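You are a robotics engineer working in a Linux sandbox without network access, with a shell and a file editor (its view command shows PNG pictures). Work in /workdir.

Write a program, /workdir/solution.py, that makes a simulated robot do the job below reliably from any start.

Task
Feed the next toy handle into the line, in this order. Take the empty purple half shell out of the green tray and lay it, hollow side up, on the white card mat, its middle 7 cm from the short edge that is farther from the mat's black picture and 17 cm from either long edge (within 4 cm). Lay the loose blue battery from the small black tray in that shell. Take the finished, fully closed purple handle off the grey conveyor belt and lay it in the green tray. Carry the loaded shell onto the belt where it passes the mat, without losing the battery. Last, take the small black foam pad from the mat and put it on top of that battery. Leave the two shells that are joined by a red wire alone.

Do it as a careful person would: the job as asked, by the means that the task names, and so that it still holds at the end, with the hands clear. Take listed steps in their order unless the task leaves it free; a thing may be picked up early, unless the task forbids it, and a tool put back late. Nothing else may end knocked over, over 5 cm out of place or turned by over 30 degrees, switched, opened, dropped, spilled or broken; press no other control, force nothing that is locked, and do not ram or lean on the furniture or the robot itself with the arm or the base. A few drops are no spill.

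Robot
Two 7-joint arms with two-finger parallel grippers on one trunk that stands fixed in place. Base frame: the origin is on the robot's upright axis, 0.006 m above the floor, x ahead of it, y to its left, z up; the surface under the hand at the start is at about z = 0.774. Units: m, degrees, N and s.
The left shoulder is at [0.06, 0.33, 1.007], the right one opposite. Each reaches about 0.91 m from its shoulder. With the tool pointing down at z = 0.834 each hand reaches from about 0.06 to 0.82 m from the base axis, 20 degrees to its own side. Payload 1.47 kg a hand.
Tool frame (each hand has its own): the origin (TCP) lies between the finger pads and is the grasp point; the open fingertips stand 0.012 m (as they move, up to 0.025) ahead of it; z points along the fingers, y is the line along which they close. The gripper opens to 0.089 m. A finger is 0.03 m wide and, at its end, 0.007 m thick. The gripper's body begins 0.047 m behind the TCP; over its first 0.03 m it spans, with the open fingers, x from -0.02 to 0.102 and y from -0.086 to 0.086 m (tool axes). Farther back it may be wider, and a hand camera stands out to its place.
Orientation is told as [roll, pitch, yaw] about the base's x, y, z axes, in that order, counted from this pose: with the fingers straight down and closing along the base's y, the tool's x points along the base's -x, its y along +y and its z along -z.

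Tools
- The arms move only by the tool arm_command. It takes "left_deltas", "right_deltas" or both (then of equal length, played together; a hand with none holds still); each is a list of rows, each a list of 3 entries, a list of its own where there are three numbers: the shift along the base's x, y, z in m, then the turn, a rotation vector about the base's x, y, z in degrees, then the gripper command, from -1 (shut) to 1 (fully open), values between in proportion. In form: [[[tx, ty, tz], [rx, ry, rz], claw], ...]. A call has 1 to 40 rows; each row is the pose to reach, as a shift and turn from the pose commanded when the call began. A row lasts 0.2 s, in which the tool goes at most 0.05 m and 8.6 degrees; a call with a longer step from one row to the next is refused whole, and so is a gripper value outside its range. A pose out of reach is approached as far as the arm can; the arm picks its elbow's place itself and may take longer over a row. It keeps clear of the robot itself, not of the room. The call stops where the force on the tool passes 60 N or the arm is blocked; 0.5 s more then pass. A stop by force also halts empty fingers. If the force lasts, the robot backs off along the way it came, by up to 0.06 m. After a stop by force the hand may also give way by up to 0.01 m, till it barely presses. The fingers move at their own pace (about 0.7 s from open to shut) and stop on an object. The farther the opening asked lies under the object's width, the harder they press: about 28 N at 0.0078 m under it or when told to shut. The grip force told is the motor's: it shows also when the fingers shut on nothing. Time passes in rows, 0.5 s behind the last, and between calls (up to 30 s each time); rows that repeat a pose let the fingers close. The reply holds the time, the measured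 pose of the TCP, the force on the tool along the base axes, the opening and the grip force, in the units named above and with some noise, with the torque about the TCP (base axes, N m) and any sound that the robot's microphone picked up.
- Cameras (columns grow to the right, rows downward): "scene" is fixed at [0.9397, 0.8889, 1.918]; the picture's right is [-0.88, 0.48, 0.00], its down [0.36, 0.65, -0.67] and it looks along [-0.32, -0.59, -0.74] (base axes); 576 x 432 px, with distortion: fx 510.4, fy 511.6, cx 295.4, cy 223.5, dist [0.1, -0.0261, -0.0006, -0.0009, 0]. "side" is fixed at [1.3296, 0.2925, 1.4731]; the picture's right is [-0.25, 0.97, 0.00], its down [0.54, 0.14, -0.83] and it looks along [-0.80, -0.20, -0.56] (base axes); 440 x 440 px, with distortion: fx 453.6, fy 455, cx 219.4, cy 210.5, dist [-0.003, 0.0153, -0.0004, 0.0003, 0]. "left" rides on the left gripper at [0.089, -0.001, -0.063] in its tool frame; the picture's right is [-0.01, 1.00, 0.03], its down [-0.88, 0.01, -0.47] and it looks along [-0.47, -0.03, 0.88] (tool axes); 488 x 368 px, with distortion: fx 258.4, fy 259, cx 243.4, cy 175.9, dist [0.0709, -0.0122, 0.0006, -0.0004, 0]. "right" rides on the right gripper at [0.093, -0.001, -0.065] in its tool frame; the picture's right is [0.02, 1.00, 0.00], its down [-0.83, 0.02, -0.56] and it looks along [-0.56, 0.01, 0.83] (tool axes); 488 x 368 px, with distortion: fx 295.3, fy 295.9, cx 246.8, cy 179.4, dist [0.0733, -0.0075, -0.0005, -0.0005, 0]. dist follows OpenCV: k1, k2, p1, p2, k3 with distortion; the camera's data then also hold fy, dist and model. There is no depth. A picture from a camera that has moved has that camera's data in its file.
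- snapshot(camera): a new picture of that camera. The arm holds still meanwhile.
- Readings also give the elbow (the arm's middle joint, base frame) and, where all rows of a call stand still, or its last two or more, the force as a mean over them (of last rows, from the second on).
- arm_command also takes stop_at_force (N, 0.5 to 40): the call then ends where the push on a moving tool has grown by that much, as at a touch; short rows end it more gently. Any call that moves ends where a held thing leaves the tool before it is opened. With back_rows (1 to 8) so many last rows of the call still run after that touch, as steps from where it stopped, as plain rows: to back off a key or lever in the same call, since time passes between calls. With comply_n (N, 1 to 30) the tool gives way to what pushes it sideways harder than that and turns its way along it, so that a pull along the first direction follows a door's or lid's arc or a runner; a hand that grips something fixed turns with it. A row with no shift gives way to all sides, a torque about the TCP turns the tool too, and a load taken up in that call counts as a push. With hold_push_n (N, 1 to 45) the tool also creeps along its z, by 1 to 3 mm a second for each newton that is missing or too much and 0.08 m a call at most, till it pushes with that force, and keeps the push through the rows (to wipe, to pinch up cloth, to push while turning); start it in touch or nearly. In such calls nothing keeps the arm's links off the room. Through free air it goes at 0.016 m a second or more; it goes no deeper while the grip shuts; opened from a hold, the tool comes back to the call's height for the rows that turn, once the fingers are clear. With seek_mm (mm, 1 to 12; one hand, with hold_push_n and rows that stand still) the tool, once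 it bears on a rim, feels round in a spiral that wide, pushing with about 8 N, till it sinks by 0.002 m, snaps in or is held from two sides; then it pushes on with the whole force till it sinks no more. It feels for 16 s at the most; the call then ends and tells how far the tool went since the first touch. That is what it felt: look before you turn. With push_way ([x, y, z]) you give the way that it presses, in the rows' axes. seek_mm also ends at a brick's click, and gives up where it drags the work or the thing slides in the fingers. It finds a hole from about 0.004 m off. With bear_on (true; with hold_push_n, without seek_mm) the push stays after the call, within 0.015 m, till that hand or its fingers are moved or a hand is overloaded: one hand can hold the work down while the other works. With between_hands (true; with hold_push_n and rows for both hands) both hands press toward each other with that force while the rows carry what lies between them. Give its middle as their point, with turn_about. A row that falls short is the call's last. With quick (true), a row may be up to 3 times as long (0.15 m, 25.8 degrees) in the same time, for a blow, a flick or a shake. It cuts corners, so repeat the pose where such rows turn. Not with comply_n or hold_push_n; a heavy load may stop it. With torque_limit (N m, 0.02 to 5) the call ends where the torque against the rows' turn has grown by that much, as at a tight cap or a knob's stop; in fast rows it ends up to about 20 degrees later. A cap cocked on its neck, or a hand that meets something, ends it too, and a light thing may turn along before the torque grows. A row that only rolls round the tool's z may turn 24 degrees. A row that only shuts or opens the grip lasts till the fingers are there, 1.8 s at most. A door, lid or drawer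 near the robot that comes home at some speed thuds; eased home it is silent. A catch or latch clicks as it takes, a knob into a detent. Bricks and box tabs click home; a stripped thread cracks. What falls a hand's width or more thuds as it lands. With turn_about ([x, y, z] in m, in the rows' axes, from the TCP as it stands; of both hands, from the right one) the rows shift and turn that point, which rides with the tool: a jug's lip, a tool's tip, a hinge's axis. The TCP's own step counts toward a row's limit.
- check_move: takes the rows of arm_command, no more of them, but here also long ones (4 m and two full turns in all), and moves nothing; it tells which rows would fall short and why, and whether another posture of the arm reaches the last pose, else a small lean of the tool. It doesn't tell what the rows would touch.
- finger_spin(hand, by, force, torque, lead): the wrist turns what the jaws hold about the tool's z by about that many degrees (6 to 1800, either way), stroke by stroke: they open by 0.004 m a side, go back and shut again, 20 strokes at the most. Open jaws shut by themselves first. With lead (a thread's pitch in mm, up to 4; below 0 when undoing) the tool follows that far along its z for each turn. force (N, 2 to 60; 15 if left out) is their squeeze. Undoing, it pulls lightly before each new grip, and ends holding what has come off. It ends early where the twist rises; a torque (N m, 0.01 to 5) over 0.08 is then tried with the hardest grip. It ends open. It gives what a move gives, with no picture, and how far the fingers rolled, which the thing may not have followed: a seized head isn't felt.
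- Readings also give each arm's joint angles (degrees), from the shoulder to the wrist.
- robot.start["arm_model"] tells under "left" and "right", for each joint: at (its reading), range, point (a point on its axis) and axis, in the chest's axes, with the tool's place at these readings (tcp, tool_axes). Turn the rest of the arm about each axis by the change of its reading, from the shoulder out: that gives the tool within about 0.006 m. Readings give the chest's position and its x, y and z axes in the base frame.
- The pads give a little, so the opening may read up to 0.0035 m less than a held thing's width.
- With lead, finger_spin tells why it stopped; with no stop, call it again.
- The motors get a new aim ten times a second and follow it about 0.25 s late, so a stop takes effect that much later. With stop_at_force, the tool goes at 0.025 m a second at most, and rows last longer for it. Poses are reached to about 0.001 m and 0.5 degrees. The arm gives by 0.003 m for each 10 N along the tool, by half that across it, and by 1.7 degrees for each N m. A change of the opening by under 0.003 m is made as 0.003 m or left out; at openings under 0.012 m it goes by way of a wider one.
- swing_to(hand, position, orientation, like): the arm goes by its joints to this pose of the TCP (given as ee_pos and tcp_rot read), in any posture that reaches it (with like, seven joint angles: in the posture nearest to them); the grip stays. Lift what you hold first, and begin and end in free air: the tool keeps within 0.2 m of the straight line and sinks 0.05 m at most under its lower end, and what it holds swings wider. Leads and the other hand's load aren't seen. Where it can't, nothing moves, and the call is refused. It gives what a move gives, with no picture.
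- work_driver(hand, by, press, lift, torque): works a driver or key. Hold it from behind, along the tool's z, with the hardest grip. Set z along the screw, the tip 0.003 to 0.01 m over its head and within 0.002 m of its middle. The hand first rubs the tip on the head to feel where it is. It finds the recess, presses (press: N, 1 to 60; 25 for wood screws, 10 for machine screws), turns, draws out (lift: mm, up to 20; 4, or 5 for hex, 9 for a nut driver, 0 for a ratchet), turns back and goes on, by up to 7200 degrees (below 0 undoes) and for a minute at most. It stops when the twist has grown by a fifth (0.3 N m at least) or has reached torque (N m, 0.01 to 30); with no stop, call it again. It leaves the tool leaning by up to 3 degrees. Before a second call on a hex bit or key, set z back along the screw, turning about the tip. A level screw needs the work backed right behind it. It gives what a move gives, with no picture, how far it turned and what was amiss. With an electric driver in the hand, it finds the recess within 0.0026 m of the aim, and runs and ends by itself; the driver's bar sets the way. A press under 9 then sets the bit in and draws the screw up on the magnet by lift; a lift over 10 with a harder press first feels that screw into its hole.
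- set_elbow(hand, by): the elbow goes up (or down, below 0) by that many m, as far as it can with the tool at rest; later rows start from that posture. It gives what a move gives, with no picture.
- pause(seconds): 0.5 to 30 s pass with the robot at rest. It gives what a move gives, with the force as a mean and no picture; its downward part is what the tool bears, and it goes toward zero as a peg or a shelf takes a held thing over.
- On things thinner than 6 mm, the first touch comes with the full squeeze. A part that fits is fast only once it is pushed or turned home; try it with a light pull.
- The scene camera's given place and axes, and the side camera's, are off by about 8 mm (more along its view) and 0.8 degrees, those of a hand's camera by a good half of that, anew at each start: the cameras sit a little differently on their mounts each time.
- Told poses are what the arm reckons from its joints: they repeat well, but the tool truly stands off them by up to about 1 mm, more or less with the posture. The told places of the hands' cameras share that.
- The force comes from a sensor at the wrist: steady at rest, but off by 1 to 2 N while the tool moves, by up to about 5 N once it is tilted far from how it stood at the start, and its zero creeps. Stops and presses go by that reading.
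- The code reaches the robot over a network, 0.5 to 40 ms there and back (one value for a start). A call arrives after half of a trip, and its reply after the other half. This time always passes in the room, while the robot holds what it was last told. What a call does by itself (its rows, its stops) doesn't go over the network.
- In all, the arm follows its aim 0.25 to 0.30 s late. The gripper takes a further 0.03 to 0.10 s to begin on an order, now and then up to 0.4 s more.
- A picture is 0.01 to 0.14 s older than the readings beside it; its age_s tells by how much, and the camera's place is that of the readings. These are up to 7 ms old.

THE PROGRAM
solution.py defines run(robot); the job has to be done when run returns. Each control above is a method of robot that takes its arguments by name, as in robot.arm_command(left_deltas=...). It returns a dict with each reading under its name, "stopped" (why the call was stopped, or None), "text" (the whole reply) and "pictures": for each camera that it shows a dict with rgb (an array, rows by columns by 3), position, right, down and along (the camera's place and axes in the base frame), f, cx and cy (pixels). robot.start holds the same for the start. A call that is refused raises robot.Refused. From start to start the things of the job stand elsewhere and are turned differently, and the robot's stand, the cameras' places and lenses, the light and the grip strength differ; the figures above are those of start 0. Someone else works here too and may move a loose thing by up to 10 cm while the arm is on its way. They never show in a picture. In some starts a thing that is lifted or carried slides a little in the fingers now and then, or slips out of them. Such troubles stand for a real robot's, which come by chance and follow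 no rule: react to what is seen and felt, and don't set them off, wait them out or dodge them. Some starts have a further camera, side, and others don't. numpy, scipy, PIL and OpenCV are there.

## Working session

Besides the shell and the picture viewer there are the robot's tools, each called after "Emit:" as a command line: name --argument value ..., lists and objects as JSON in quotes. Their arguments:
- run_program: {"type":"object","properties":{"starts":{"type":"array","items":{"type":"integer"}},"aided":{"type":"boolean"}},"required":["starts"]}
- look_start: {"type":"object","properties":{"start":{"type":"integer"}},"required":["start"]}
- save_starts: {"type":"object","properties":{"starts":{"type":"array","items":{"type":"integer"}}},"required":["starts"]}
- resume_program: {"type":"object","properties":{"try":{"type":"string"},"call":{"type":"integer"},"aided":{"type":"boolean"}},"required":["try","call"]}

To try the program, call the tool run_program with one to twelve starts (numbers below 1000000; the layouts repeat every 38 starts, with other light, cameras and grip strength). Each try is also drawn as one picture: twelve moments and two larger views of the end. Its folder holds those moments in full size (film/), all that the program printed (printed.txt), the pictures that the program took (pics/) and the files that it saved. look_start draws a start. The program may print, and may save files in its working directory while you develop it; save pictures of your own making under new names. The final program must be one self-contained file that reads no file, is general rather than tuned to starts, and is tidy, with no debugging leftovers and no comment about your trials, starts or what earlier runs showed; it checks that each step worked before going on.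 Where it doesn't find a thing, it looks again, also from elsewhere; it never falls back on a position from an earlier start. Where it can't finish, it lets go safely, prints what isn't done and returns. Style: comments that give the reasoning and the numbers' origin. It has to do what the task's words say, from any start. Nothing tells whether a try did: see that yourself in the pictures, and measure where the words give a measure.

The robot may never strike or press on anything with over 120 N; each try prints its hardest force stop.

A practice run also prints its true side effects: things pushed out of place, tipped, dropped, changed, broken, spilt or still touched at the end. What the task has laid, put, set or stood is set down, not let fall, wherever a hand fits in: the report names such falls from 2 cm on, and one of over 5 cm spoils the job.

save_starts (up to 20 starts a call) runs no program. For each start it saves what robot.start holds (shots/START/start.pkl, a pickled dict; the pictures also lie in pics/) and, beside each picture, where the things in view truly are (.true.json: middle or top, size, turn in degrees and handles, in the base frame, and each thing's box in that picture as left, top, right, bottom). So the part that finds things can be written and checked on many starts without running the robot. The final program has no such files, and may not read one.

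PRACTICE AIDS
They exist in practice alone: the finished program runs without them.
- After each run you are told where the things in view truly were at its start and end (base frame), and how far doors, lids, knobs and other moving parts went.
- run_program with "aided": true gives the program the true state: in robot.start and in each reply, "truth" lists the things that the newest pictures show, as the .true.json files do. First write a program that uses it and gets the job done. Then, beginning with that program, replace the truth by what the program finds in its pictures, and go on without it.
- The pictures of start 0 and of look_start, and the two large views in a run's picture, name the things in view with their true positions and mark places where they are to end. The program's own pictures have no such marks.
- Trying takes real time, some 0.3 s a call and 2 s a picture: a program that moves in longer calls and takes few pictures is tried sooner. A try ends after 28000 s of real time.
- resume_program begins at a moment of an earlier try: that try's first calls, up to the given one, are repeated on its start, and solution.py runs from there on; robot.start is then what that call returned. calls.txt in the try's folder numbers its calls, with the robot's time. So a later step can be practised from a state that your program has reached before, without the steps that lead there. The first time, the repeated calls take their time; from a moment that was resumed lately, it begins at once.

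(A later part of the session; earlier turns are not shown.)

Emit:
run_program --starts '[0,13,15,19,22,24,30,32,35,37]' --aided true

```text
start 0: the program ran to its end; ended at 283 s after 196 calls; force stops 0; side effects: none; picture: runs/017_start0/film.png
truly, at the start (base frame, m): spare back shell middle [0.321, -0.379, 0.784], turned 101.0 degrees; card mat top [0.434, 0.244, 0.776], turned -93.0 degrees; spare battery middle [0.401, -0.065, 0.783], turned 76.0 degrees; finished handle number eleven middle [0.767, 0.064, 0.79], turned -61.0 degrees; shell tray top [0.324, -0.318, 0.776], turned 101.0 degrees; conveyor belt top [0.754, 0.171, 0.773], turned -95.0 degrees; foam pad middle [0.485, 0.333, 0.781]; start button middle [0.402, -0.457, 0.842], slid to -0.0 (shut 0.0, open 0.004); stop button middle [0.399, -0.497, 0.842], slid to -0.0 (shut 0.0, open 0.004); shell tray middle [0.324, -0.318, 0.797], turned 101.0 degrees; wire tool rest middle [0.44, -0.152, 0.801], turned -97.0 degrees; reset button middle [0.447, -0.536, 0.842], slid to -0.0 (shut 0.0, open 0.004); speed dial middle [0.394, -0.552, 0.847], turned to 0.0 degrees (shut -90.0, open 90.0); toy handle number one minus button middle [0.413, 0.169, 0.797], slid to -0.0 (shut 0.0, open 0.001); toy handle number one plus button middle [0.426, 0.169, 0.797], slid to -0.0 (shut 0.0, open 0.001); toy handle number one mode button middle [0.439, 0.169, 0.798], slid to -0.0 (shut 0.0, open 0.001)
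truly, at the end (base frame, m): spare back shell middle [0.737, 0.278, 0.781], turned 177.0 degrees; card mat top [0.434, 0.244, 0.776], turned -93.0 degrees; spare battery middle [0.737, 0.267, 0.783], turned 177.0 degrees; finished handle number eleven middle [0.327, -0.318, 0.793], turned -93.0 degrees; shell tray top [0.324, -0.318, 0.776], turned 101.0 degrees; conveyor belt top [0.754, 0.171, 0.773], turned -95.0 degrees; foam pad middle [0.736, 0.265, 0.795]; main switch middle [0.386, -0.651, 0.847], turned to 45.0 degrees (shut -45.0, open 45.0); direction switch middle [0.39, -0.601, 0.847], turned to -30.0 degrees (shut -30.0, open 30.0); emergency stop knob middle [0.437, -0.651, 0.857], slid to 0.0 (shut 0.0, open 0.008); speed dial middle [0.394, -0.552, 0.847], turned to 0.0 degrees (shut -90.0, open 90.0); crumpled wad of tape middle [0.328, 0.525, 0.827], turned -23.0 degrees; stop button middle [0.399, -0.497, 0.842], slid to -0.0 (shut 0.0, open 0.004); reset button middle [0.447, -0.536, 0.842], slid to -0.0 (shut 0.0, open 0.004); start button middle [0.402, -0.457, 0.842], slid to -0.0 (shut 0.0, open 0.004); round parts dish middle [0.482, 0.756, 0.832], turned -95.0 degrees
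truly, parts that move: start button slides from 0 (shut) to 4 (open) mm: -0 at the start, -0 to -0 on the way, -0 at the end; stop button slides from 0 (shut) to 4 (open) mm: -0 at the start, -0 to -0 on the way, -0 at the end; reset button slides from 0 (shut) to 4 (open) mm: -0 at the start, -0 to -0 on the way, -0 at the end; speed dial turns from -90 (shut) to 90 (open) degrees: 0 at the start, 0 to 0 on the way, 0 at the end; toy handle number one minus button slides from 0 (shut) to 1 (open) mm: -0 at the start, -0 to -0 on the way, -0 at the end; toy handle number one plus button slides from 0 (shut) to 1 (open) mm: -0 at the start, -0 to -0 on the way, -0 at the end; toy handle number one mode button slides from 0 (shut) to 1 (open) mm: -0 at the start, -0 to -0 on the way, -0 at the end; toy handle number one power button slides from 0 (shut) to 1 (open) mm: -0 at the start, -0 to -0 on the way, -0 at the end
All steps are done.

start 13: the program ran to its end; ended at 279 s after 180 calls; force stops 0; side effects: none; picture: runs/017_start13/film.png
truly, at the start (base frame, m): spare back shell middle [0.289, -0.279, 0.791], turned -82.0 degrees; card mat top [0.4, 0.229, 0.783], turned -91.0 degrees; spare battery middle [0.372, -0.077, 0.791], turned -75.0 degrees; finished handle number eleven middle [0.725, 0.063, 0.798], turned -45.0 degrees; shell tray top [0.283, -0.339, 0.783], turned -82.0 degrees; conveyor belt top [0.722, 0.166, 0.781], turned -93.0 degrees; foam pad middle [0.448, 0.319, 0.789]; toy handle number one power button middle [0.423, 0.155, 0.806], slid to -0.0 (shut 0.0, open 0.001); toy handle number one mode button middle [0.407, 0.154, 0.805], slid to -0.0 (shut 0.0, open 0.001); toy handle number one plus button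 middle [0.394, 0.154, 0.805], slid to -0.0 (shut 0.0, open 0.001); toy handle number one minus button middle [0.381, 0.153, 0.804], slid to -0.0 (shut 0.0, open 0.001); front shell middle [0.4, 0.154, 0.795], turned -88.0 degrees; battery middle [0.417, 0.199, 0.794], turned -84.0 degrees; battery lead middle [0.378, 0.176, 0.793]; toy handle number one middle [0.405, 0.198, 0.791], turned -84.0 degrees; wire tool rest middle [0.428, -0.178, 0.808], turned -89.0 degrees
truly, at the end (base frame, m): spare back shell middle [0.718, 0.175, 0.788], turned -1.0 degrees; card mat top [0.4, 0.229, 0.783], turned -91.0 degrees; spare battery middle [0.718, 0.185, 0.79], turned -1.0 degrees; finished handle number eleven middle [0.303, -0.366, 0.801], turned -55.0 degrees; shell tray top [0.283, -0.338, 0.783], turned -82.0 degrees; conveyor belt top [0.722, 0.166, 0.781], turned -93.0 degrees; foam pad middle [0.719, 0.187, 0.803]; main switch middle [0.38, -0.667, 0.854], turned to 45.0 degrees (shut -45.0, open 45.0); direction switch middle [0.383, -0.617, 0.854], turned to -30.0 degrees (shut -30.0, open 30.0); speed dial middle [0.385, -0.568, 0.854], turned to 0.0 degrees (shut -90.0, open 90.0); crumpled wad of tape middle [0.285, 0.507, 0.834], turned -21.0 degrees; stop button middle [0.388, -0.513, 0.849], slid to -0.0 (shut 0.0, open 0.004); reset button middle [0.437, -0.55, 0.849], slid to -0.0 (shut 0.0, open 0.004); round parts dish middle [0.431, 0.742, 0.84], turned -93.0 degrees; start button middle [0.39, -0.473, 0.849], slid to -0.0 (shut 0.0, open 0.004); foam tray middle [0.428, 0.62, 0.807], turned -90.0 degrees
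truly, parts that move: toy handle number one power button slides from 0 (shut) to 1 (open) mm: -0 at the start, -0 to -0 on the way, -0 at the end; toy handle number one mode button slides from 0 (shut) to 1 (open) mm: -0 at the start, -0 to -0 on the way, -0 at the end; toy handle number one plus button slides from 0 (shut) to 1 (open) mm: -0 at the start, -0 to -0 on the way, -0 at the end; toy handle number one minus button slides from 0 (shut) to 1 (open) mm: -0 at the start, -0 to -0 on the way, -0 at the end; start button slides from 0 (shut) to 4 (open) mm: -0 at the start, -0 to -0 on the way, -0 at the end; stop button slides from 0 (shut) to 4 (open) mm: -0 at the start, -0 to -0 on the way, -0 at the end; speed dial turns from -90 (shut) to 90 (open) degrees: 0 at the start, 0 to 0 on the way, 0 at the end; reset button slides from 0 (shut) to 4 (open) mm: -0 at the start, -0 to -0 on the way, -0 at the end
All steps are done.

start 15: the program ran to its end; ended at 293 s after 195 calls; force stops 0; side effects: none; picture: runs/017_start15/film.png
truly, at the start (base frame, m): spare back shell middle [0.467, -0.269, 0.788], turned -87.0 degrees; card mat top [0.467, 0.219, 0.78], turned -82.0 degrees; spare battery middle [0.506, -0.078, 0.787], turned 121.0 degrees; finished handle number eleven middle [0.826, 0.122, 0.794], turned -71.0 degrees; shell tray top [0.456, -0.328, 0.78], turned -87.0 degrees; conveyor belt top [0.795, 0.21, 0.777], turned -84.0 degrees; foam pad middle [0.5, 0.317, 0.786]; toy handle number one minus button middle [0.46, 0.142, 0.801], slid to -0.0 (shut 0.0, open 0.001); toy handle number one plus button middle [0.473, 0.144, 0.802], slid to -0.0 (shut 0.0, open 0.001); toy handle number one mode button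 middle [0.486, 0.147, 0.802], slid to -0.0 (shut 0.0, open 0.001); toy handle number one power button middle [0.501, 0.15, 0.803], slid to -0.0 (shut 0.0, open 0.001); battery lead middle [0.454, 0.164, 0.79]; front shell middle [0.479, 0.146, 0.791], turned -79.0 degrees; battery middle [0.489, 0.193, 0.791], turned -75.0 degrees; toy handle number one middle [0.477, 0.19, 0.787], turned -75.0 degrees; shell tray middle [0.456, -0.328, 0.801], turned -87.0 degrees
truly, at the end (base frame, m): spare back shell middle [0.737, 0.308, 0.785], turned -172.0 degrees; card mat top [0.467, 0.219, 0.78], turned -82.0 degrees; spare battery middle [0.739, 0.298, 0.787], turned 8.0 degrees; finished handle number eleven middle [0.461, -0.327, 0.797], turned -101.0 degrees; shell tray top [0.456, -0.326, 0.78], turned -87.0 degrees; conveyor belt top [0.795, 0.21, 0.777], turned -84.0 degrees; foam pad middle [0.736, 0.299, 0.8]; round parts dish middle [0.415, 0.731, 0.837], turned -84.0 degrees; crumpled wad of tape middle [0.308, 0.475, 0.831], turned -12.0 degrees; foam tray middle [0.432, 0.61, 0.804], turned -81.0 degrees; flat strip of tape middle [0.313, 0.447, 0.78], turned -99.0 degrees; foam tray middle [0.393, 0.858, 0.804], turned -81.0 degrees; front shell middle [0.389, 0.91, 0.817], turned -78.0 degrees; toy handle number four middle [0.385, 0.909, 0.799], turned -78.0 degrees; stop button middle [0.575, -0.514, 0.846], slid to -0.0 (shut 0.0, open 0.004); start button middle [0.571, -0.474, 0.846], slid to -0.0 (shut 0.0, open 0.004)
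truly, parts that move: toy handle number one minus button slides from 0 (shut) to 1 (open) mm: -0 at the start, -0 to -0 on the way, -0 at the end; toy handle number one plus button slides from 0 (shut) to 1 (open) mm: -0 at the start, -0 to -0 on the way, -0 at the end; toy handle number one mode button slides from 0 (shut) to 1 (open) mm: -0 at the start, -0 to -0 on the way, -0 at the end; toy handle number one power button slides from 0 (shut) to 1 (open) mm: -0 at the start, -0 to -0 on the way, -0 at the end; start button slides from 0 (shut) to 4 (open) mm: -0 at the start, -0 to -0 on the way, -0 at the end; stop button slides from 0 (shut) to 4 (open) mm: -0 at the start, -0 to -0 on the way, -0 at the end; reset button slides from 0 (shut) to 4 (open) mm: -0 at the start, -0 to -0 on the way, -0 at the end; speed dial turns from -90 (shut) to 90 (open) degrees: 0 at the start, 0 to 0 on the way, 0 at the end
All steps are done.

start 19: the program ran to its end; ended at 456 s after 318 calls; force stops 0; side effects: none; picture: runs/017_start19/film.png
truly, at the start (base frame, m): spare back shell middle [0.364, -0.333, 0.785], turned 92.0 degrees; card mat top [0.494, 0.296, 0.777], turned -93.0 degrees; spare battery middle [0.466, -0.02, 0.785], turned 87.0 degrees; finished handle number eleven middle [0.842, 0.12, 0.792], turned -63.0 degrees; shell tray top [0.376, -0.274, 0.777], turned 92.0 degrees; conveyor belt top [0.814, 0.221, 0.775], turned -95.0 degrees; foam pad middle [0.545, 0.384, 0.783]; toy handle number one minus button middle [0.472, 0.221, 0.798], slid to -0.0 (shut 0.0, open 0.001); toy handle number one plus button middle [0.485, 0.221, 0.799], slid to -0.0 (shut 0.0, open 0.001); toy handle number one mode button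 middle [0.498, 0.221, 0.799], slid to -0.0 (shut 0.0, open 0.001); toy handle number one power button middle [0.514, 0.221, 0.8], slid to -0.0 (shut 0.0, open 0.001); front shell middle [0.491, 0.221, 0.789], turned -90.0 degrees; battery lead middle [0.47, 0.243, 0.787]; wire tool rest middle [0.503, -0.106, 0.802], turned -85.0 degrees; toy handle number one middle [0.498, 0.264, 0.785], turned -86.0 degrees; battery middle [0.51, 0.265, 0.788], turned -86.0 degrees
truly, at the end (base frame, m): spare back shell middle [0.783, 0.229, 0.782], turned -93.0 degrees; card mat top [0.494, 0.296, 0.777], turned -93.0 degrees; spare battery middle [0.793, 0.229, 0.784], turned 87.0 degrees; finished handle number eleven middle [0.379, -0.268, 0.795], turned -88.0 degrees; shell tray top [0.375, -0.269, 0.777], turned 91.0 degrees; conveyor belt top [0.814, 0.221, 0.775], turned -95.0 degrees; foam pad middle [0.718, 0.3, 0.78]; crumpled wad of tape middle [0.389, 0.578, 0.828], turned -23.0 degrees; main switch middle [0.441, -0.599, 0.848], turned to 45.0 degrees (shut -45.0, open 45.0); direction switch middle [0.446, -0.549, 0.848], turned to -30.0 degrees (shut -30.0, open 30.0); emergency stop knob middle [0.492, -0.599, 0.859], slid to 0.0 (shut 0.0, open 0.008); speed dial middle [0.45, -0.5, 0.848], turned to 0.0 degrees (shut -90.0, open 90.0); stop button middle [0.455, -0.445, 0.843], slid to -0.0 (shut 0.0, open 0.004); reset button middle [0.503, -0.484, 0.843], slid to -0.0 (shut 0.0, open 0.004); foam tray middle [0.537, 0.685, 0.801], turned -92.0 degrees; start button middle [0.458, -0.405, 0.843], slid to -0.0 (shut 0.0, open 0.004)
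truly, parts that move: toy handle number one minus button slides from 0 (shut) to 1 (open) mm: -0 at the start, -0 to -0 on the way, -0 at the end; toy handle number one plus button slides from 0 (shut) to 1 (open) mm: -0 at the start, -0 to -0 on the way, -0 at the end; toy handle number one mode button slides from 0 (shut) to 1 (open) mm: -0 at the start, -0 to -0 on the way, -0 at the end; toy handle number one power button slides from 0 (shut) to 1 (open) mm: -0 at the start, -0 to -0 on the way, -0 at the end; start button slides from 0 (shut) to 4 (open) mm: -0 at the start, -0 to -0 on the way, -0 at the end; stop button slides from 0 (shut) to 4 (open) mm: -0 at the start, -0 to -0 on the way, -0 at the end; speed dial turns from -90 (shut) to 90 (open) degrees: 0 at the start, 0 to 0 on the way, 0 at the end; reset button slides from 0 (shut) to 4 (open) mm: -0 at the start, -0 to -0 on the way, -0 at the end
Trying again: the fingers didn't close on the pad
Trying again: the pad slipped out of the fingers
Trying again: the pad slipped out of the fingers
Trying again: the fingers didn't close on the pad
Trying again: the fingers didn't close on the pad
Trying again: the fingers didn't close on the pad
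Trying again: the fingers didn't close on the pad
Not done: put the foam pad on the battery

start 22: the program ran to its end; ended at 326 s after 232 calls; force stops 0; side effects: none; picture: runs/017_start22/film.png
truly, at the start (base frame, m): spare back shell middle [0.342, -0.359, 0.789], turned 172.0 degrees; card mat top [0.394, 0.249, 0.781], turned -87.0 degrees; spare battery middle [0.414, -0.045, 0.789], turned -95.0 degrees; finished handle number eleven middle [0.754, 0.113, 0.796], turned -75.0 degrees; shell tray top [0.286, -0.337, 0.782], turned 172.0 degrees; conveyor belt top [0.721, 0.211, 0.779], turned -89.0 degrees; foam pad middle [0.436, 0.343, 0.787]; toy handle number one minus button middle [0.381, 0.173, 0.802], slid to -0.0 (shut 0.0, open 0.001); toy handle number one plus button middle [0.394, 0.174, 0.803], slid to -0.0 (shut 0.0, open 0.001); toy handle number one mode button middle [0.408, 0.176, 0.804], slid to -0.0 (shut 0.0, open 0.001); wire tool rest middle [0.443, -0.15, 0.806], turned -80.0 degrees; toy handle number one power button middle [0.423, 0.177, 0.804], slid to -0.0 (shut 0.0, open 0.001); front shell middle [0.401, 0.175, 0.793], turned -84.0 degrees; battery lead middle [0.377, 0.195, 0.791]; start button middle [0.437, -0.451, 0.847], slid to -0.0 (shut 0.0, open 0.004); battery middle [0.414, 0.221, 0.793], turned -80.0 degrees
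truly, at the end (base frame, m): spare back shell middle [0.717, 0.219, 0.786], turned 3.0 degrees; card mat top [0.394, 0.249, 0.781], turned -87.0 degrees; spare battery middle [0.716, 0.229, 0.792], turned 2.0 degrees; finished handle number eleven middle [0.284, -0.341, 0.799], turned 172.0 degrees; shell tray top [0.286, -0.337, 0.782], turned 172.0 degrees; conveyor belt top [0.721, 0.211, 0.779], turned -89.0 degrees; foam pad middle [0.436, 0.343, 0.787]; main switch middle [0.441, -0.646, 0.853], turned to 45.0 degrees (shut -45.0, open 45.0); crumpled wad of tape middle [0.259, 0.518, 0.833], turned -17.0 degrees; direction switch middle [0.44, -0.596, 0.853], turned to -30.0 degrees (shut -30.0, open 30.0); round parts dish middle [0.388, 0.764, 0.838], turned -89.0 degrees; speed dial middle [0.439, -0.546, 0.853], turned to 0.0 degrees (shut -90.0, open 90.0); foam tray middle [0.394, 0.642, 0.805], turned -86.0 degrees; emergency stop knob middle [0.492, -0.639, 0.863], slid to 0.0 (shut 0.0, open 0.008); stop button middle [0.438, -0.491, 0.847], slid to -0.0 (shut 0.0, open 0.004); flat strip of tape middle [0.262, 0.49, 0.782], turned -104.0 degrees
truly, parts that move: toy handle number one minus button slides from 0 (shut) to 1 (open) mm: -0 at the start, -0 to -0 on the way, -0 at the end; toy handle number one plus button slides from 0 (shut) to 1 (open) mm: -0 at the start, -0 to -0 on the way, -0 at the end; toy handle number one mode button slides from 0 (shut) to 1 (open) mm: -0 at the start, -0 to -0 on the way, -0 at the end; toy handle number one power button slides from 0 (shut) to 1 (open) mm: -0 at the start, -0 to -0 on the way, -0 at the end; start button slides from 0 (shut) to 4 (open) mm: -0 at the start, -0 to -0 on the way, -0 at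 the end; stop button slides from 0 (shut) to 4 (open) mm: -0 at the start, -0 to -0 on the way, -0 at the end; reset button slides from 0 (shut) to 4 (open) mm: -0 at the start, -0 to -0 on the way, -0 at the end; main switch turns from -45 (shut) to 45 (open) degrees: 45 at the start, 45 to 45 on the way, 45 at the end
Trying again: the fingers didn't get down beside the battery
Trying again: the fingers didn't get down beside the battery
Trying again: the fingers didn't get down beside the battery
Trying again: the fingers didn't get down beside the battery
Trying again: the fingers didn't get down beside the battery
Trying again: the fingers didn't get down beside the battery
Not done: carry the loaded shell onto the belt; put the foam pad on the battery

start 24: the program ran to its end; ended at 279 s after 191 calls; force stops 0; side effects: none; picture: runs/017_start24/film.png
truly, at the start (base frame, m): spare back shell middle [0.302, -0.276, 0.796], turned -91.0 degrees; card mat top [0.367, 0.225, 0.788], turned -89.0 degrees; spare battery middle [0.356, -0.081, 0.796], turned 73.0 degrees; finished handle number eleven middle [0.713, 0.079, 0.803], turned -50.0 degrees; shell tray top [0.286, -0.334, 0.789], turned -91.0 degrees; conveyor belt top [0.691, 0.172, 0.786], turned -91.0 degrees; foam pad middle [0.413, 0.317, 0.794]; wire tool rest middle [0.391, -0.184, 0.814], turned -103.0 degrees; toy handle number one power button middle [0.392, 0.152, 0.811], slid to -0.0 (shut 0.0, open 0.001); toy handle number one mode button middle [0.377, 0.151, 0.811], slid to -0.0 (shut 0.0, open 0.001); small parts tray middle [0.377, -0.09, 0.796], turned -94.0 degrees; toy handle number one plus button middle [0.364, 0.15, 0.81], slid to -0.0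 (shut 0.0, open 0.001); toy handle number one minus button middle [0.351, 0.149, 0.81], slid to -0.0 (shut 0.0, open 0.001); front shell middle [0.37, 0.15, 0.8], turned -86.0 degrees; battery middle [0.386, 0.196, 0.8], turned -82.0 degrees; toy handle number one middle [0.374, 0.194, 0.796], turned -82.0 degrees
truly, at the end (base frame, m): spare back shell middle [0.694, 0.178, 0.793], turned -178.0 degrees; card mat top [0.367, 0.225, 0.788], turned -89.0 degrees; spare battery middle [0.694, 0.167, 0.795], turned 1.0 degrees; finished handle number eleven middle [0.306, -0.334, 0.806], turned -91.0 degrees; shell tray top [0.286, -0.334, 0.789], turned -91.0 degrees; conveyor belt top [0.691, 0.172, 0.786], turned -91.0 degrees; foam pad middle [0.692, 0.167, 0.808]; main switch middle [0.375, -0.671, 0.86], turned to 45.0 degrees (shut -45.0, open 45.0); direction switch middle [0.376, -0.621, 0.86], turned to -30.0 degrees (shut -30.0, open 30.0); speed dial middle [0.377, -0.571, 0.86], turned to 0.0 degrees (shut -90.0, open 90.0); emergency stop knob middle [0.426, -0.667, 0.87], slid to 0.0 (shut 0.0, open 0.008); round parts dish middle [0.383, 0.739, 0.845], turned -91.0 degrees; stop button middle [0.378, -0.516, 0.854], slid to -0.0 (shut 0.0, open 0.004); crumpled wad of tape middle [0.244, 0.5, 0.84], turned -19.0 degrees; reset button middle [0.428, -0.552, 0.854], slid to -0.0 (shut 0.0, open 0.004); foam tray middle [0.384, 0.617, 0.812], turned -88.0 degrees
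truly, parts that move: toy handle number one power button slides from 0 (shut) to 1 (open) mm: -0 at the start, -0 to -0 on the way, -0 at the end; toy handle number one mode button slides from 0 (shut) to 1 (open) mm: -0 at the start, -0 to -0 on the way, -0 at the end; toy handle number one plus button slides from 0 (shut) to 1 (open) mm: -0 at the start, -0 to -0 on the way, -0 at the end; toy handle number one minus button slides from 0 (shut) to 1 (open) mm: -0 at the start, -0 to -0 on the way, -0 at the end; start button slides from 0 (shut) to 4 (open) mm: -0 at the start, -0 to -0 on the way, -0 at the end; stop button slides from 0 (shut) to 4 (open) mm: -0 at the start, -0 to -0 on the way, -0 at the end; main switch turns from -45 (shut) to 45 (open) degrees: 45 at the start, 45 to 45 on the way, 45 at the end; direction switch turns from -30 (shut) to 30 (open) degrees: -30 at the start, -30 to -30 on the way, -30 at the end
All steps are done.

start 30: the program ran to its end; ended at 289 s after 195 calls; force stops 0; side effects: none; picture: runs/017_start30/film.png
truly, at the start (base frame, m): spare back shell middle [0.317, -0.17, 0.799], turned -83.0 degrees; card mat top [0.353, 0.324, 0.791], turned -83.0 degrees; spare battery middle [0.381, 0.015, 0.798], turned 100.0 degrees; finished handle number eleven middle [0.703, 0.218, 0.805], turned -59.0 degrees; shell tray top [0.31, -0.229, 0.791], turned -83.0 degrees; conveyor belt top [0.681, 0.31, 0.788], turned -85.0 degrees; foam pad middle [0.387, 0.421, 0.797]; toy handle number one power button middle [0.387, 0.254, 0.814], slid to -0.0 (shut 0.0, open 0.001); toy handle number one mode button middle [0.372, 0.252, 0.813], slid to -0.0 (shut 0.0, open 0.001); battery middle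 [0.375, 0.297, 0.802], turned -76.0 degrees; toy handle number one plus button middle [0.359, 0.249, 0.813], slid to -0.0 (shut 0.0, open 0.001); wire tool rest middle [0.43, -0.068, 0.816], turned -80.0 degrees; toy handle number one middle [0.363, 0.294, 0.798], turned -76.0 degrees; toy handle number one minus button middle [0.346, 0.247, 0.812], slid to -0.0 (shut 0.0, open 0.001); front shell middle [0.365, 0.25, 0.802], turned -80.0 degrees; battery lead middle [0.339, 0.269, 0.801]
truly, at the end (base frame, m): spare back shell middle [0.681, 0.316, 0.796], turned 7.0 degrees; card mat top [0.353, 0.324, 0.791], turned -83.0 degrees; spare battery middle [0.68, 0.327, 0.798], turned -173.0 degrees; finished handle number eleven middle [0.315, -0.234, 0.808], turned -82.0 degrees; shell tray top [0.311, -0.234, 0.791], turned -83.0 degrees; conveyor belt top [0.681, 0.31, 0.788], turned -85.0 degrees; foam pad middle [0.68, 0.326, 0.81]; crumpled wad of tape middle [0.198, 0.582, 0.842], turned -13.0 degrees; foam tray middle [0.324, 0.715, 0.815], turned -81.0 degrees; round parts dish middle [0.308, 0.836, 0.848], turned -85.0 degrees; main switch middle [0.466, -0.565, 0.862], turned to 45.0 degrees (shut -45.0, open 45.0); flat strip of tape middle [0.203, 0.554, 0.791], turned -100.0 degrees; direction switch middle [0.461, -0.515, 0.862], turned to -30.0 degrees (shut -30.0, open 30.0); emergency stop knob middle [0.516, -0.555, 0.873], slid to 0.0 (shut 0.0, open 0.008); speed dial middle [0.457, -0.465, 0.862], turned to 0.0 degrees (shut -90.0, open 90.0); padded hammer middle [0.382, 0.522, 0.808], turned 5.0 degrees
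truly, parts that move: toy handle number one power button slides from 0 (shut) to 1 (open) mm: -0 at the start, -0 to -0 on the way, -0 at the end; toy handle number one mode button slides from 0 (shut) to 1 (open) mm: -0 at the start, -0 to -0 on the way, -0 at the end; toy handle number one plus button slides from 0 (shut) to 1 (open) mm: -0 at the start, -0 to -0 on the way, -0 at the end; toy handle number one minus button slides from 0 (shut) to 1 (open) mm: -0 at the start, -0 to -0 on the way, -0 at the end; start button slides from 0 (shut) to 4 (open) mm: -0 at the start, -0 to -0 on the way, -0 at the end; stop button slides from 0 (shut) to 4 (open) mm: -0 at the start, -0 to -0 on the way, -0 at the end; reset button slides from 0 (shut) to 4 (open) mm: -0 at the start, -0 to -0 on the way, -0 at the end; main switch turns from -45 (shut) to 45 (open) degrees: 45 at the start, 45 to 45 on the way, 45 at the end
All steps are done.

start 32: the program ran to its end; ended at 415 s after 275 calls; force stops 0; side effects: none; picture: runs/017_start32/film.png
truly, at the start (base frame, m): spare back shell middle [0.518, -0.268, 0.787], turned -90.0 degrees; card mat top [0.514, 0.212, 0.779], turned -94.0 degrees; spare battery middle [0.492, -0.099, 0.787], turned 119.0 degrees; finished handle number eleven middle [0.85, 0.049, 0.794], turned -67.0 degrees; shell tray top [0.504, -0.327, 0.78], turned -90.0 degrees; conveyor belt top [0.834, 0.134, 0.777], turned -96.0 degrees; foam pad middle [0.567, 0.3, 0.785]; wire tool rest middle [0.515, -0.186, 0.805], turned -94.0 degrees; shell tray middle [0.504, -0.327, 0.8], turned -90.0 degrees; small parts tray middle [0.508, -0.104, 0.787], turned -92.0 degrees; start button middle [0.472, -0.488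, 0.845], slid to -0.0 (shut 0.0, open 0.004); toy handle number one minus button middle [0.492, 0.138, 0.801], slid to -0.0 (shut 0.0, open 0.001); toy handle number one plus button middle [0.505, 0.138, 0.801], slid to -0.0 (shut 0.0, open 0.001); toy handle number one mode button middle [0.519, 0.137, 0.802], slid to -0.0 (shut 0.0, open 0.001); battery lead middle [0.49, 0.16, 0.789]; front shell middle [0.512, 0.138, 0.791], turned -91.0 degrees
truly, at the end (base frame, m): spare back shell middle [0.814, 0.19, 0.784], turned -93.0 degrees; card mat top [0.514, 0.212, 0.779], turned -94.0 degrees; spare battery middle [0.824, 0.189, 0.786], turned -93.0 degrees; finished handle number eleven middle [0.512, -0.324, 0.797], turned -90.0 degrees; shell tray top [0.504, -0.325, 0.78], turned -90.0 degrees; conveyor belt top [0.834, 0.134, 0.777], turned -96.0 degrees; foam pad middle [0.519, 0.288, 0.787]; main switch middle [0.453, -0.682, 0.851], turned to 45.0 degrees (shut -45.0, open 45.0); direction switch middle [0.458, -0.632, 0.851], turned to -30.0 degrees (shut -30.0, open 30.0); speed dial middle [0.463, -0.582, 0.851], turned to 0.0 degrees (shut -90.0, open 90.0); crumpled wad of tape middle [0.413, 0.495, 0.831], turned -24.0 degrees; stop button middle [0.468, -0.528, 0.845], slid to -0.0 (shut 0.0, open 0.004); reset button middle [0.516, -0.567, 0.845], slid to -0.0 (shut 0.0, open 0.004); start button middle [0.472, -0.488, 0.845], slid to -0.0 (shut 0.0, open 0.004); flat strip of tape middle [0.412, 0.467, 0.78], turned -111.0 degrees; round parts dish middle [0.57, 0.724, 0.836], turned -96.0 degrees
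truly, parts that move: start button slides from 0 (shut) to 4 (open) mm: -0 at the start, -0 to -0 on the way, -0 at the end; toy handle number one minus button slides from 0 (shut) to 1 (open) mm: -0 at the start, -0 to -0 on the way, -0 at the end; toy handle number one plus button slides from 0 (shut) to 1 (open) mm: -0 at the start, -0 to -0 on the way, -0 at the end; toy handle number one mode button slides from 0 (shut) to 1 (open) mm: -0 at the start, -0 to -0 on the way, -0 at the end; toy handle number one power button slides from 0 (shut) to 1 (open) mm: -0 at the start, -0 to -0 on the way, -0 at the end; stop button slides from 0 (shut) to 4 (open) mm: -0 at the start, -0 to -0 on the way, -0 at the end; speed dial turns from -90 (shut) to 90 (open) degrees: 0 at the start, 0 to 0 on the way, 0 at the end; reset button slides from 0 (shut) to 4 (open) mm: -0 at the start, -0 to -0 on the way, -0 at the end
Trying again: the fingers didn't close on the pad
Trying again: the fingers didn't close on the pad
Trying again: the pad slipped out of the fingers
Trying again: the fingers didn't close on the pad
Trying again: the pad slipped out of the fingers
Trying again: the pad slipped out of the fingers
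Trying again: the fingers didn't close on the pad
Not done: put the foam pad on the battery

start 35: the program ran to its end; ended at 379 s after 249 calls; force stops 0; side effects: none; picture: runs/017_start35/film.png
truly, at the start (base frame, m): spare back shell middle [0.365, -0.327, 0.786], turned 99.0 degrees; card mat top [0.415, 0.307, 0.778], turned -84.0 degrees; spare battery middle [0.439, -0.015, 0.785], turned 73.0 degrees; finished handle number eleven middle [0.776, 0.201, 0.792], turned -69.0 degrees; shell tray top [0.37, -0.267, 0.778], turned 99.0 degrees; conveyor belt top [0.743, 0.287, 0.775], turned -85.0 degrees; foam pad middle [0.451, 0.403, 0.784]; toy handle number one minus button middle [0.406, 0.229, 0.799], slid to -0.0 (shut 0.0, open 0.001); toy handle number one plus button middle [0.419, 0.232, 0.8], slid to -0.0 (shut 0.0, open 0.001); toy handle number one mode button middle [0.432, 0.234, 0.8], slid to -0.0 (shut 0.0, open 0.001); toy handle number one power button middle [0.447, 0.236, 0.801], slid to -0.0 (shut 0.0, open 0.001); wire tool rest middle [0.484, -0.093, 0.803], turned -75.0 degrees; front shell middle [0.425, 0.233, 0.789], turned -81.0 degrees; battery lead middle [0.4, 0.251, 0.788]; shell tray middle [0.37, -0.267, 0.799], turned 99.0 degrees; crumpled wad of tape middle [0.327, 0.043, 0.779], turned -123.0 degrees
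truly, at the end (base frame, m): spare back shell middle [0.733, 0.343, 0.783], turned -174.0 degrees; card mat top [0.415, 0.307, 0.778], turned -84.0 degrees; spare battery middle [0.735, 0.333, 0.785], turned -173.0 degrees; finished handle number eleven middle [0.374, -0.268, 0.795], turned -81.0 degrees; shell tray top [0.37, -0.268, 0.778], turned 99.0 degrees; conveyor belt top [0.743, 0.287, 0.775], turned -85.0 degrees; foam pad middle [0.734, 0.333, 0.797]; crumpled wad of tape middle [0.265, 0.567, 0.829], turned -13.0 degrees; foam tray middle [0.392, 0.698, 0.802], turned -82.0 degrees; round parts dish middle [0.379, 0.82, 0.835], turned -85.0 degrees; flat strip of tape middle [0.268, 0.539, 0.778], turned -100.0 degrees; main switch middle [0.513, -0.584, 0.849], turned to 45.0 degrees (shut -45.0, open 45.0); direction switch middle [0.509, -0.534, 0.849], turned to -30.0 degrees (shut -30.0, open 30.0); speed dial middle [0.505, -0.484, 0.849], turned to 0.0 degrees (shut -90.0, open 90.0); emergency stop knob middle [0.563, -0.575, 0.86], slid to 0.0 (shut 0.0, open 0.008); stop button middle [0.501, -0.43, 0.844], slid to -0.0 (shut 0.0, open 0.004)
truly, parts that move: toy handle number one minus button slides from 0 (shut) to 1 (open) mm: -0 at the start, -0 to -0 on the way, -0 at the end; toy handle number one plus button slides from 0 (shut) to 1 (open) mm: -0 at the start, -0 to -0 on the way, -0 at the end; toy handle number one mode button slides from 0 (shut) to 1 (open) mm: -0 at the start, -0 to -0 on the way, -0 at the end; toy handle number one power button slides from 0 (shut) to 1 (open) mm: -0 at the start, -0 to -0 on the way, -0 at the end; start button slides from 0 (shut) to 4 (open) mm: -0 at the start, -0 to -0 on the way, -0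 at the end; stop button slides from 0 (shut) to 4 (open) mm: -0 at the start, -0 to -0 on the way, -0 at the end; speed dial turns from -90 (shut) to 90 (open) degrees: 0 at the start, 0 to 0 on the way, 0 at the end; main switch turns from -45 (shut) to 45 (open) degrees: 45 at the start, 45 to 45 on the way, 45 at the end
Trying again: the pad slipped out of the fingers
Trying again: the pad slipped out of the fingers
All steps are done.

start 37: the program ran to its end; ended at 291 s after 199 calls; force stops 0; side effects: none; picture: runs/017_start37/film.png
truly, at the start (base frame, m): spare back shell middle [0.314, -0.321, 0.794], turned 93.0 degrees; card mat top [0.35, 0.297, 0.786], turned -87.0 degrees; spare battery middle [0.349, -0.011, 0.793], turned 116.0 degrees; finished handle number eleven middle [0.706, 0.169, 0.8], turned -60.0 degrees; shell tray top [0.326, -0.262, 0.786], turned 93.0 degrees; conveyor belt top [0.676, 0.255, 0.783], turned -89.0 degrees; foam pad middle [0.392, 0.39, 0.792]; toy handle number one power button middle [0.378, 0.224, 0.809], slid to -0.0 (shut 0.0, open 0.001); toy handle number one mode button middle [0.362, 0.223, 0.808], slid to -0.0 (shut 0.0, open 0.001); toy handle number one plus button middle [0.349, 0.222, 0.808], slid to -0.0 (shut 0.0, open 0.001); toy handle number one minus button middle [0.336, 0.22, 0.807], slid to -0.0 (shut 0.0, open 0.001); front shell middle [0.355, 0.222, 0.797], turned -84.0 degrees; battery middle [0.369, 0.268, 0.797], turned -80.0 degrees; battery lead middle [0.332, 0.243, 0.796]; toy handle number one middle [0.358, 0.266, 0.793], turned -80.0 degrees; wire tool rest middle [0.395, -0.099, 0.811], turned -87.0 degrees
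truly, at the end (base frame, m): spare back shell middle [0.675, 0.26, 0.791], turned -177.0 degrees; card mat top [0.35, 0.297, 0.786], turned -87.0 degrees; spare battery middle [0.675, 0.25, 0.793], turned 3.0 degrees; finished handle number eleven middle [0.331, -0.261, 0.803], turned -87.0 degrees; shell tray top [0.326, -0.262, 0.786], turned 93.0 degrees; conveyor belt top [0.676, 0.255, 0.783], turned -89.0 degrees; foam pad middle [0.678, 0.25, 0.805]; main switch middle [0.389, -0.599, 0.857], turned to 45.0 degrees (shut -45.0, open 45.0); crumpled wad of tape middle [0.217, 0.567, 0.837], turned -17.0 degrees; direction switch middle [0.388, -0.549, 0.857], turned to -30.0 degrees (shut -30.0, open 30.0); emergency stop knob middle [0.44, -0.593, 0.868], slid to 0.0 (shut 0.0, open 0.008); foam tray middle [0.353, 0.689, 0.81], turned -86.0 degrees; speed dial middle [0.388, -0.499, 0.857], turned to 0.0 degrees (shut -90.0, open 90.0); round parts dish middle [0.348, 0.811, 0.843], turned -89.0 degrees; stop button middle [0.387, -0.444, 0.852], slid to -0.0 (shut 0.0, open 0.004); reset button middle [0.438, -0.478, 0.852], slid to -0.0 (shut 0.0, open 0.004)
truly, parts that move: toy handle number one power button slides from 0 (shut) to 1 (open) mm: -0 at the start, -0 to -0 on the way, -0 at the end; toy handle number one mode button slides from 0 (shut) to 1 (open) mm: -0 at the start, -0 to -0 on the way, -0 at the end; toy handle number one plus button slides from 0 (shut) to 1 (open) mm: -0 at the start, -0 to -0 on the way, -0 at the end; toy handle number one minus button slides from 0 (shut) to 1 (open) mm: -0 at the start, -0 to -0 on the way, -0 at the end; start button slides from 0 (shut) to 4 (open) mm: -0 at the start, -0 to -0 on the way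, -0 at the end; stop button slides from 0 (shut) to 4 (open) mm: -0 at the start, -0 to -0 on the way, -0 at the end; reset button slides from 0 (shut) to 4 (open) mm: -0 at the start, -0 to -0 on the way, -0 at the end; speed dial turns from -90 (shut) to 90 (open) degrees: 0 at the start, 0 to 0 on the way, 0 at the end
All steps are done.
```

```bash
cd /workdir; dev/key
```

```text
== 017_start0: survey:T@64 shell_to_:T@110 battery_t:T@150 handle_to:T@188 shell_to_:T@230 pad_to_ba:T@276 <lambda>:T@282 
267:KEY END shell [-106  -26   17] 2 bat [11  1 -7] pad [13  0  5] handle [  0   0 -26]
== 017_start13: survey:T@64 shell_to_:T@118 battery_t:T@144 handle_to:T@174 shell_to_:T@225 pad_to_ba:T@272 <lambda>:T@278 
245:KEY END shell [-8 -4 16] 2 bat [10  0 -7] pad [12 -1  6] handle [ 13 -32 -25]
== 017_start15: survey:T@64 shell_to_:T@111 battery_t:T@151 handle_to:T@191 shell_to_:T@239 pad_to_ba:T@286 <lambda>:T@292 
145:  heardthud
265:KEY END shell [-104  -47   17] 2 bat [11  1 -7] pad [ 9 -2  6] handle [  2   0 -26]
== 017_start19: survey:T@63 shell_to_:T@127 battery_t:T@181 handle_to:T@208 shell_to_:T@250 pad_to_ba:F@450 <lambda>:T@455 
252:KEY PRINT Trying again: the fingers didn't close on the pad
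273:KEY PRINT Trying again: the pad slipped out of the fingers
294:KEY PRINT Trying again: the pad slipped out of the fingers
325:KEY PRINT Trying again: the fingers didn't close on the pad
346:KEY PRINT Trying again: the fingers didn't close on the pad
367:KEY PRINT Trying again: the fingers didn't close on the pad
388:KEY PRINT Trying again: the fingers didn't close on the pad
394:KEY PRINT Not done: put the foam pad on the battery
== 017_start22: survey:T@61 shell_to_:T@122 battery_t:T@162 handle_to:T@191 shell_to_:F@319 <lambda>:T@326 
248:KEY PRINT Trying again: the fingers didn't get down beside the battery
273:KEY PRINT Trying again: the fingers didn't get down beside the battery
298:KEY PRINT Trying again: the fingers didn't get down beside the battery
323:KEY PRINT Trying again: the fingers didn't get down beside the battery
348:KEY PRINT Trying again: the fingers didn't get down beside the battery
373:KEY PRINT Trying again: the fingers didn't get down beside the battery
379:KEY PRINT Not done: carry the loaded shell onto the belt; put the foam pad on the battery
381:KEY END shell [-8 -4 16] 2 bat [10  0 -3] pad [139 274  -8] handle [  1  -1 -25]
== 017_start24: survey:T@62 shell_to_:T@116 battery_t:T@156 handle_to:T@184 shell_to_:T@225 pad_to_ba:T@271 <lambda>:T@279 
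260:KEY END shell [-6  3 16] 2 bat [11  0 -7] pad [11 -2  6] handle [ 17   0 -25]
== 017_start30: survey:T@64 shell_to_:T@122 battery_t:T@163 handle_to:T@192 shell_to_:T@235 pad_to_ba:T@282 <lambda>:T@289 
265:KEY END shell [-6  1 17] 2 bat [11  0 -7] pad [10  0  5] handle [  1  -1 -26]
== 017_start32: survey:T@63 shell_to_:T@109 battery_t:T@147 handle_to:T@185 shell_to_:T@231 pad_to_ba:F@407 <lambda>:T@414 
219:KEY PRINT Trying again: the fingers didn't close on the pad
236:KEY PRINT Trying again: the fingers didn't close on the pad
253:KEY PRINT Trying again: the pad slipped out of the fingers
269:KEY PRINT Trying again: the fingers didn't close on the pad
287:KEY PRINT Trying again: the pad slipped out of the fingers
319:KEY PRINT Trying again: the pad slipped out of the fingers
335:KEY PRINT Trying again: the fingers didn't close on the pad
341:KEY PRINT Not done: put the foam pad on the battery
== 017_start35: survey:T@64 shell_to_:T@122 battery_t:T@161 handle_to:T@200 shell_to_:T@248 pad_to_ba:T@373 <lambda>:T@379 
227:KEY PRINT Trying again: the pad slipped out of the fingers
255:KEY PRINT Trying again: the pad slipped out of the fingers
320:KEY END shell [-57  -5  17] 2 bat [11  1 -7] pad [10  0  5] handle [ -1   1 -26]
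== 017_start37: survey:T@62 shell_to_:T@125 battery_t:T@165 handle_to:T@196 shell_to_:T@238 pad_to_ba:T@284 <lambda>:T@291 
275:KEY END shell [-5 -1 17] 2 bat [10 -1 -7] pad [11  2  5] handle [ -2  -1 -26]
```

```bash
cd /workdir; cat > dev/lg <<'EOF'
#!/bin/bash
sed -n $2p /workdir/runs/$1/log.txt | sed -E 's/ q \[[^]]*\]//; s/, / /g; s/ +/ /g; s/\b0\././g' | cut -c1-${3:-150}
EOF
chmod +x dev/lg; echo 19; dev/lg 017_start19 246,252;  dev/lg 017_start19 267,273; dev/lg 017_start19 288,294; echo 35; dev/lg 017_start35 221,227; dev/lg 017_start35 249,255; dev/lg 017_start35 280,296; echo 15; dev/lg 017_start15 132,150; echo 22; dev/lg 017_start22 136,165
```

```text
19
snap 34 left pad_to_battery/bring/take/hover
 l 268.4 n 2 [.5455 .3807 .8536] [103 -20 0] w .0404 .1 F [.1 -.1 -.1] 
 l 269.4 n 2 [.5453 .3807 .8488] [103 -20 0] w .0404 .1 F [.0 .0 .0] 
 l 271.9 n 10 [.5457 .3808 .8088] [103 -20 0] w .0404 .1 F [-.1 .1 .2] T 
 l 273.3 n 2 [.5458 .3808 .8089] [103 -20 0] w .0116 .6 F [-.2 .2 .3] 
 l 274.7 n 2 [.5458 .3808 .8089] [103 -20 0] w .0396 .0 F [-.1 .1 .1] 
KEY PRINT Trying again: the fingers didn't close on the pad
snap 38 left pad_to_battery/bring/take/hover
 l 297.4 n 2 [.5435 .3817 .8531] [103 -20 0] w .04 .1 F [.1 .2 -.2] 
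 l 298.4 n 2 [.5436 .3818 .8489] [103 -20 0] w .0396 .1 F [.1 .2 -.4] 
 l 300.9 n 10 [.5436 .3813 .8087] [103 -20 0] w .0396 .2 F [.0 .2 -.4] T 
 l 302.1 n 2 [.5436 .3812 .8088] [103 -20 0] w .0112 1.5 F [.2 .2 .0] 
 l 303.7 n 5 [.5437 .3817 .8872] [103 -20 0] w .0112 .6 F [.1 .1 -.4] 
KEY PRINT Trying again: the pad slipped out of the fingers
 l 324.6 n 2 [.5288 .4135 .854] [ 53 -20 0] w .0396 .1 F [.2 .0 -.3] 
 l 325.6 n 2 [.529 .4133 .8486] [ 53 -20 0] w .0396 .1 F [.5 .2 .0] 
 l 328.2 n 10 [.5287 .4133 .8085] [ 53 -20 0] w .0396 .0 F [.5 .2 -.1] T 
 l 329.3 n 2 [.5287 .4133 .8087] [ 53 -20 0] w .0108 .8 F [.4 .1 .3] 
 l 330.9 n 5 [.5288 .413 .8876] [ 53 -20 0] w .0108 .8 F [.6 -.1 -.3] 
 l 333.9 n 12 [.7925 .229 .8874] [ -3 -20 0] w .0108 .5 F [.5 -.2 .2] 
KEY PRINT Trying again: the pad slipped out of the fingers
35
snap 30 left pad_to_battery/bring/take/hover
 l 266.9 n 2 [.4507 .403 .8514] [111 0 0] w .04 .0 F [.9 -.5 -.3] 
 l 267.8 n 2 [.4509 .4038 .8461] [111 0 0] w .04 .0 F [.3 .0 .0] 
 l 270.4 n 10 [.4507 .4029 .8056] [111 0 0] w .04 .0 F [.3 -.1 .2] T 
 l 271.5 n 2 [.4507 .4029 .8057] [111 0 0] w .0115 1.6 F [.3 -.2 .5] 
 l 273.3 n 6 [.4504 .4032 .8885] [111 0 0] w .0115 .6 F [.2 .2 .3] 
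KEY PRINT Trying again: the pad slipped out of the fingers
snap 35 left pad_to_battery/place_on
 in hand pad [ .9 .1 -22.2] None
 fit pad q .96 [.7331 .33 .8377] [97. -.9 .2] err [ . -.1 -.3] .3
 fit shell q .83 [.7332 .3439 .7925] [-83.4 -2.5 -.1] err [-.5 .3 .2] .6
 l 304.2 n 3 [.734 .3325 .8301] [-83 0 0] w .0115 .9 F [.4 -.5 .2] 
 l 306.1 n 7 [.7344 .3323 .8201] [-83 0 0] w .0115 .6 F [.4 -.1 .4] T 
KEY PRINT Trying again: the pad slipped out of the fingers
 l 335.9 n 2 [.6688 .4124 .8877] [-31 0 0] w .0887 .0 F [.5 -.2 -.1] 
 l 339.1 n 13 [.6615 .3983 .8876] [-121 0 0] w .0887 .0 F [.3 -.1 .2] 
 l 340.0 n 2 [.6618 .3981 .8484] [-121 0 0] w .0887 .0 F [.2 .2 .7] 
snap 42 left pad_to_battery/bring/take/hover
 l 341.4 n 2 [.6618 .398 .8488] [-121 0 0] w .0395 .1 F [.2 .2 .4] 
 l 342.4 n 2 [.6619 .3978 .844] [-121 0 0] w .0395 .1 F [.5 .2 .2] 
 l 344.9 n 10 [.6617 .3981 .8032] [-121 0 0] w .0395 .0 F [.6 -.5 .2] T 
 l 346.3 n 2 [.6617 .398 .8034] [-121 0 0] w .0112 1.3 F [.7 -.4 .4] 
 l 348.0 n 6 [.6618 .3983 .8885] [-121 0 0] w .0112 1.3 F [.4 .0 .1] 
 l 349.9 n 6 [.7324 .3321 .8878] [-84 0 0] w .0112 1.6 F [.3 -.1 .6] 
 l 350.9 n 2 [.732 .3326 .8597] [-84 0 0] w .0112 1.3 F [.5 .4 .9] 
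snap 43 left pad_to_battery/place_on
 in hand pad [ .6 .1 -22.7] None
 fit pad q .83 [.7323 .3319 .8372] [-83.5 1.8 -.3] err [-.1 -.2 .2] -.2
 fit shell q .80 [.7332 .3443 .7924] [-83.4 -2.5 -.1] err [-.9 .3 .1] .6
 l 352.1 n 3 [.7344 .3321 .8304] [-84 0 0] w .0112 1.3 F [.2 .0 .3] 
 l 354.1 n 7 [.7342 .3332 .8204] [-84 0 0] w .0112 1.6 F [.3 -.2 .4] T 
15
 r 138.6 n 5 [.5079 -.0867 .8901] [ 9 -12 0] w .014 27.5 F [.2 .0 -.9] 
 r 140.3 n 6 [.5053 .0346 .8898] [ 9 -12 0] w .014 27.9 F [.3 -.1 -.4] 
 r 141.3 n 2 [.5051 .0337 .8643] [ 9 -12 0] w .014 28.0 F [.0 -.1 -.6] 
snap 20 right battery_to_shell/place_on
 in hand battery [ -3.8 .1 -22. ] 0
 fit battery q .91 [.5061 .0342 .8414] [ 8.6 -.1 .1] err [-.1 -.2 -.6] -.4
 fit shell q .98 [.4946 .0325 .7965] [ 8.8 -2.8 . ] err [-. -.4 .2] -.2
 r 142.5 n 3 [.5055 .0345 .8337] [ 9 -12 0] w .014 27.9 F [.0 -.1 -.5] 
 r 144.5 n 7 [.5054 .0348 .8236] [ 9 -12 0] w .014 27.6 F [.3 .1 -.7] T 
 r 146.1 n 2 [.5054 .0349 .8236] [ 9 -12 0] w .0164 .1 F [.2 .2 -.5] 
 r 147.7 n 5 [.5052 .0341 .8533] [ 9 -12 0] w .0164 .0 F [.1 -.2 -.9] 
 r 148.8 n 3 [.5048 .0341 .8892] [ 9 -12 0] w .0164 .1 F [-.1 .1 -1.0] 
 r 150.0 n 3 [.5348 .0451 .9626] [9 0 0] w .0164 .0 F [.1 -.1 -.7] 
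 r 151.7 n 2 [.5348 .0452 .9626] [9 0 0] w .0889 .0 F [.1 -.3 -.3] KEY heardthud
snap 21 right battery_to_shell/loaded/find/find/look
 search shell .81 [ .525 -.02 ] .59 [.48 .141] .29 [ .611 -.012]
 fit shell q .94 [ .5192 -.0218 .7964] [ 7.2 -2.6 -.2] err [ 1.5 -.9 .1] .2
 fit battery q .93 [ .5297 -.0204 .7889] [ 7.9 -2.6 -.2] err [-1.6 .6 -.1] .9
KEY STEP battery_to_shell True t 151.7
22
 l 153.7 n 2 [.4157 .0622 .863] [3 0 0] w .0139 23.4 F [-.2 .1 .3] 
snap 20 left battery_to_shell/place_on
 in hand battery [ 1.2 -.2 -21. ] 1
 fit battery q .71 [.4174 .062 .8425] [ 3.1 .5 -.1] err [ .4 -. .5] .1
 fit shell q .99 [.4042 .0608 .7979] [ 3.2 -2.6 .1] err [-1.4 -.1 -.4] .2
 l 154.9 n 3 [.4132 .0616 .8325] [3 0 0] w .0139 22.9 F [-.1 .3 .3] 
 l 156.9 n 7 [.4133 .0616 .822] [3 0 0] w .0139 22.9 F [.1 .2 .1] T 
 l 157.8 n 2 [.4132 .0615 .8224] [3 0 0] w .0168 .2 F [-.4 .1 1.2] 
 l 159.4 n 5 [.4132 .0613 .8526] [3 0 0] w .0168 .1 F [.1 .3 .0] 
 l 160.7 n 4 [.4275 .0668 .9679] [3 0 0] w .0168 .0 F [-.4 -.2 .3] 
 l 162.3 n 2 [.4274 .0668 .9677] [3 0 0] w .0884 .0 F [-.4 -.3 .4] 
snap 21 left battery_to_shell/loaded/find/find/look
 search shell .83 [.408 .061] .66 [.397 .169] .30 [.483 .184]
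 fit shell q .98 [.4047 .061 .7977] [ 3.2 -2.6 .1] err [-.8 1.1 -.6] .2
 fit battery q .96 [.413 .0615 .7901] [ 2.9 -2.6 .1] err [-1.9 .6 -4.9] -.1
KEY STEP battery_to_shell True t 162.3
snap 22 scene handle_to_tray/find/find/wide_views/fixed_views
 search handle .69 [.403 .07 ] .67 [.744 .115] .63 [.403 .231]
 l 164.8 n 9 [.7174 .1129 .9666] [ 15 -15 0] w .0884 .0 F [-.2 -.1 .5] 
snap 23 left handle_to_tray/find/find/look
 search handle .71 [.751 .115] .28 [.669 .085] .27 [.837 .126]
 fit handle q .98 [.7495 .1125 .7977] [15.3 -2.6 -. ] err [-1.2 .7 1.7] .3
 l 166.4 n 4 [.7467 .112 .891] [ 15 -15 0] w .0884 .1 F [-.2 .2 .1] 
 l 167.5 n 2 [.7461 .1122 .8563] [ 15 -15 0] w .0884 .0 F [.2 -.3 .4] 
snap 24 left handle_to_tray/bring/take/hover
 fit handle q .96 [.7494 .1121 .7974] [15.3 -2.8 . ] err [-1.3 .3 1.4] .3
 l 168.7 n 2 [.7462 .1122 .8565] [ 15 -15 0] w .0695 .0 F [-.1 .2 .2] 
 l 169.6 n 2 [.7463 .1117 .8513] [ 15 -15 0] w .0695 .0 F [-.2 .2 .4] 
 l 172.2 n 10 [.7464 .1115 .8107] [ 15 -15 0] w .0695 .1 F [-.3 -.1 .3] T 
 l 173.5 n 2 [.7465 .112 .8109] [ 16 -15 0] w .0352 23.0 F [-.1 .2 .2] 
```

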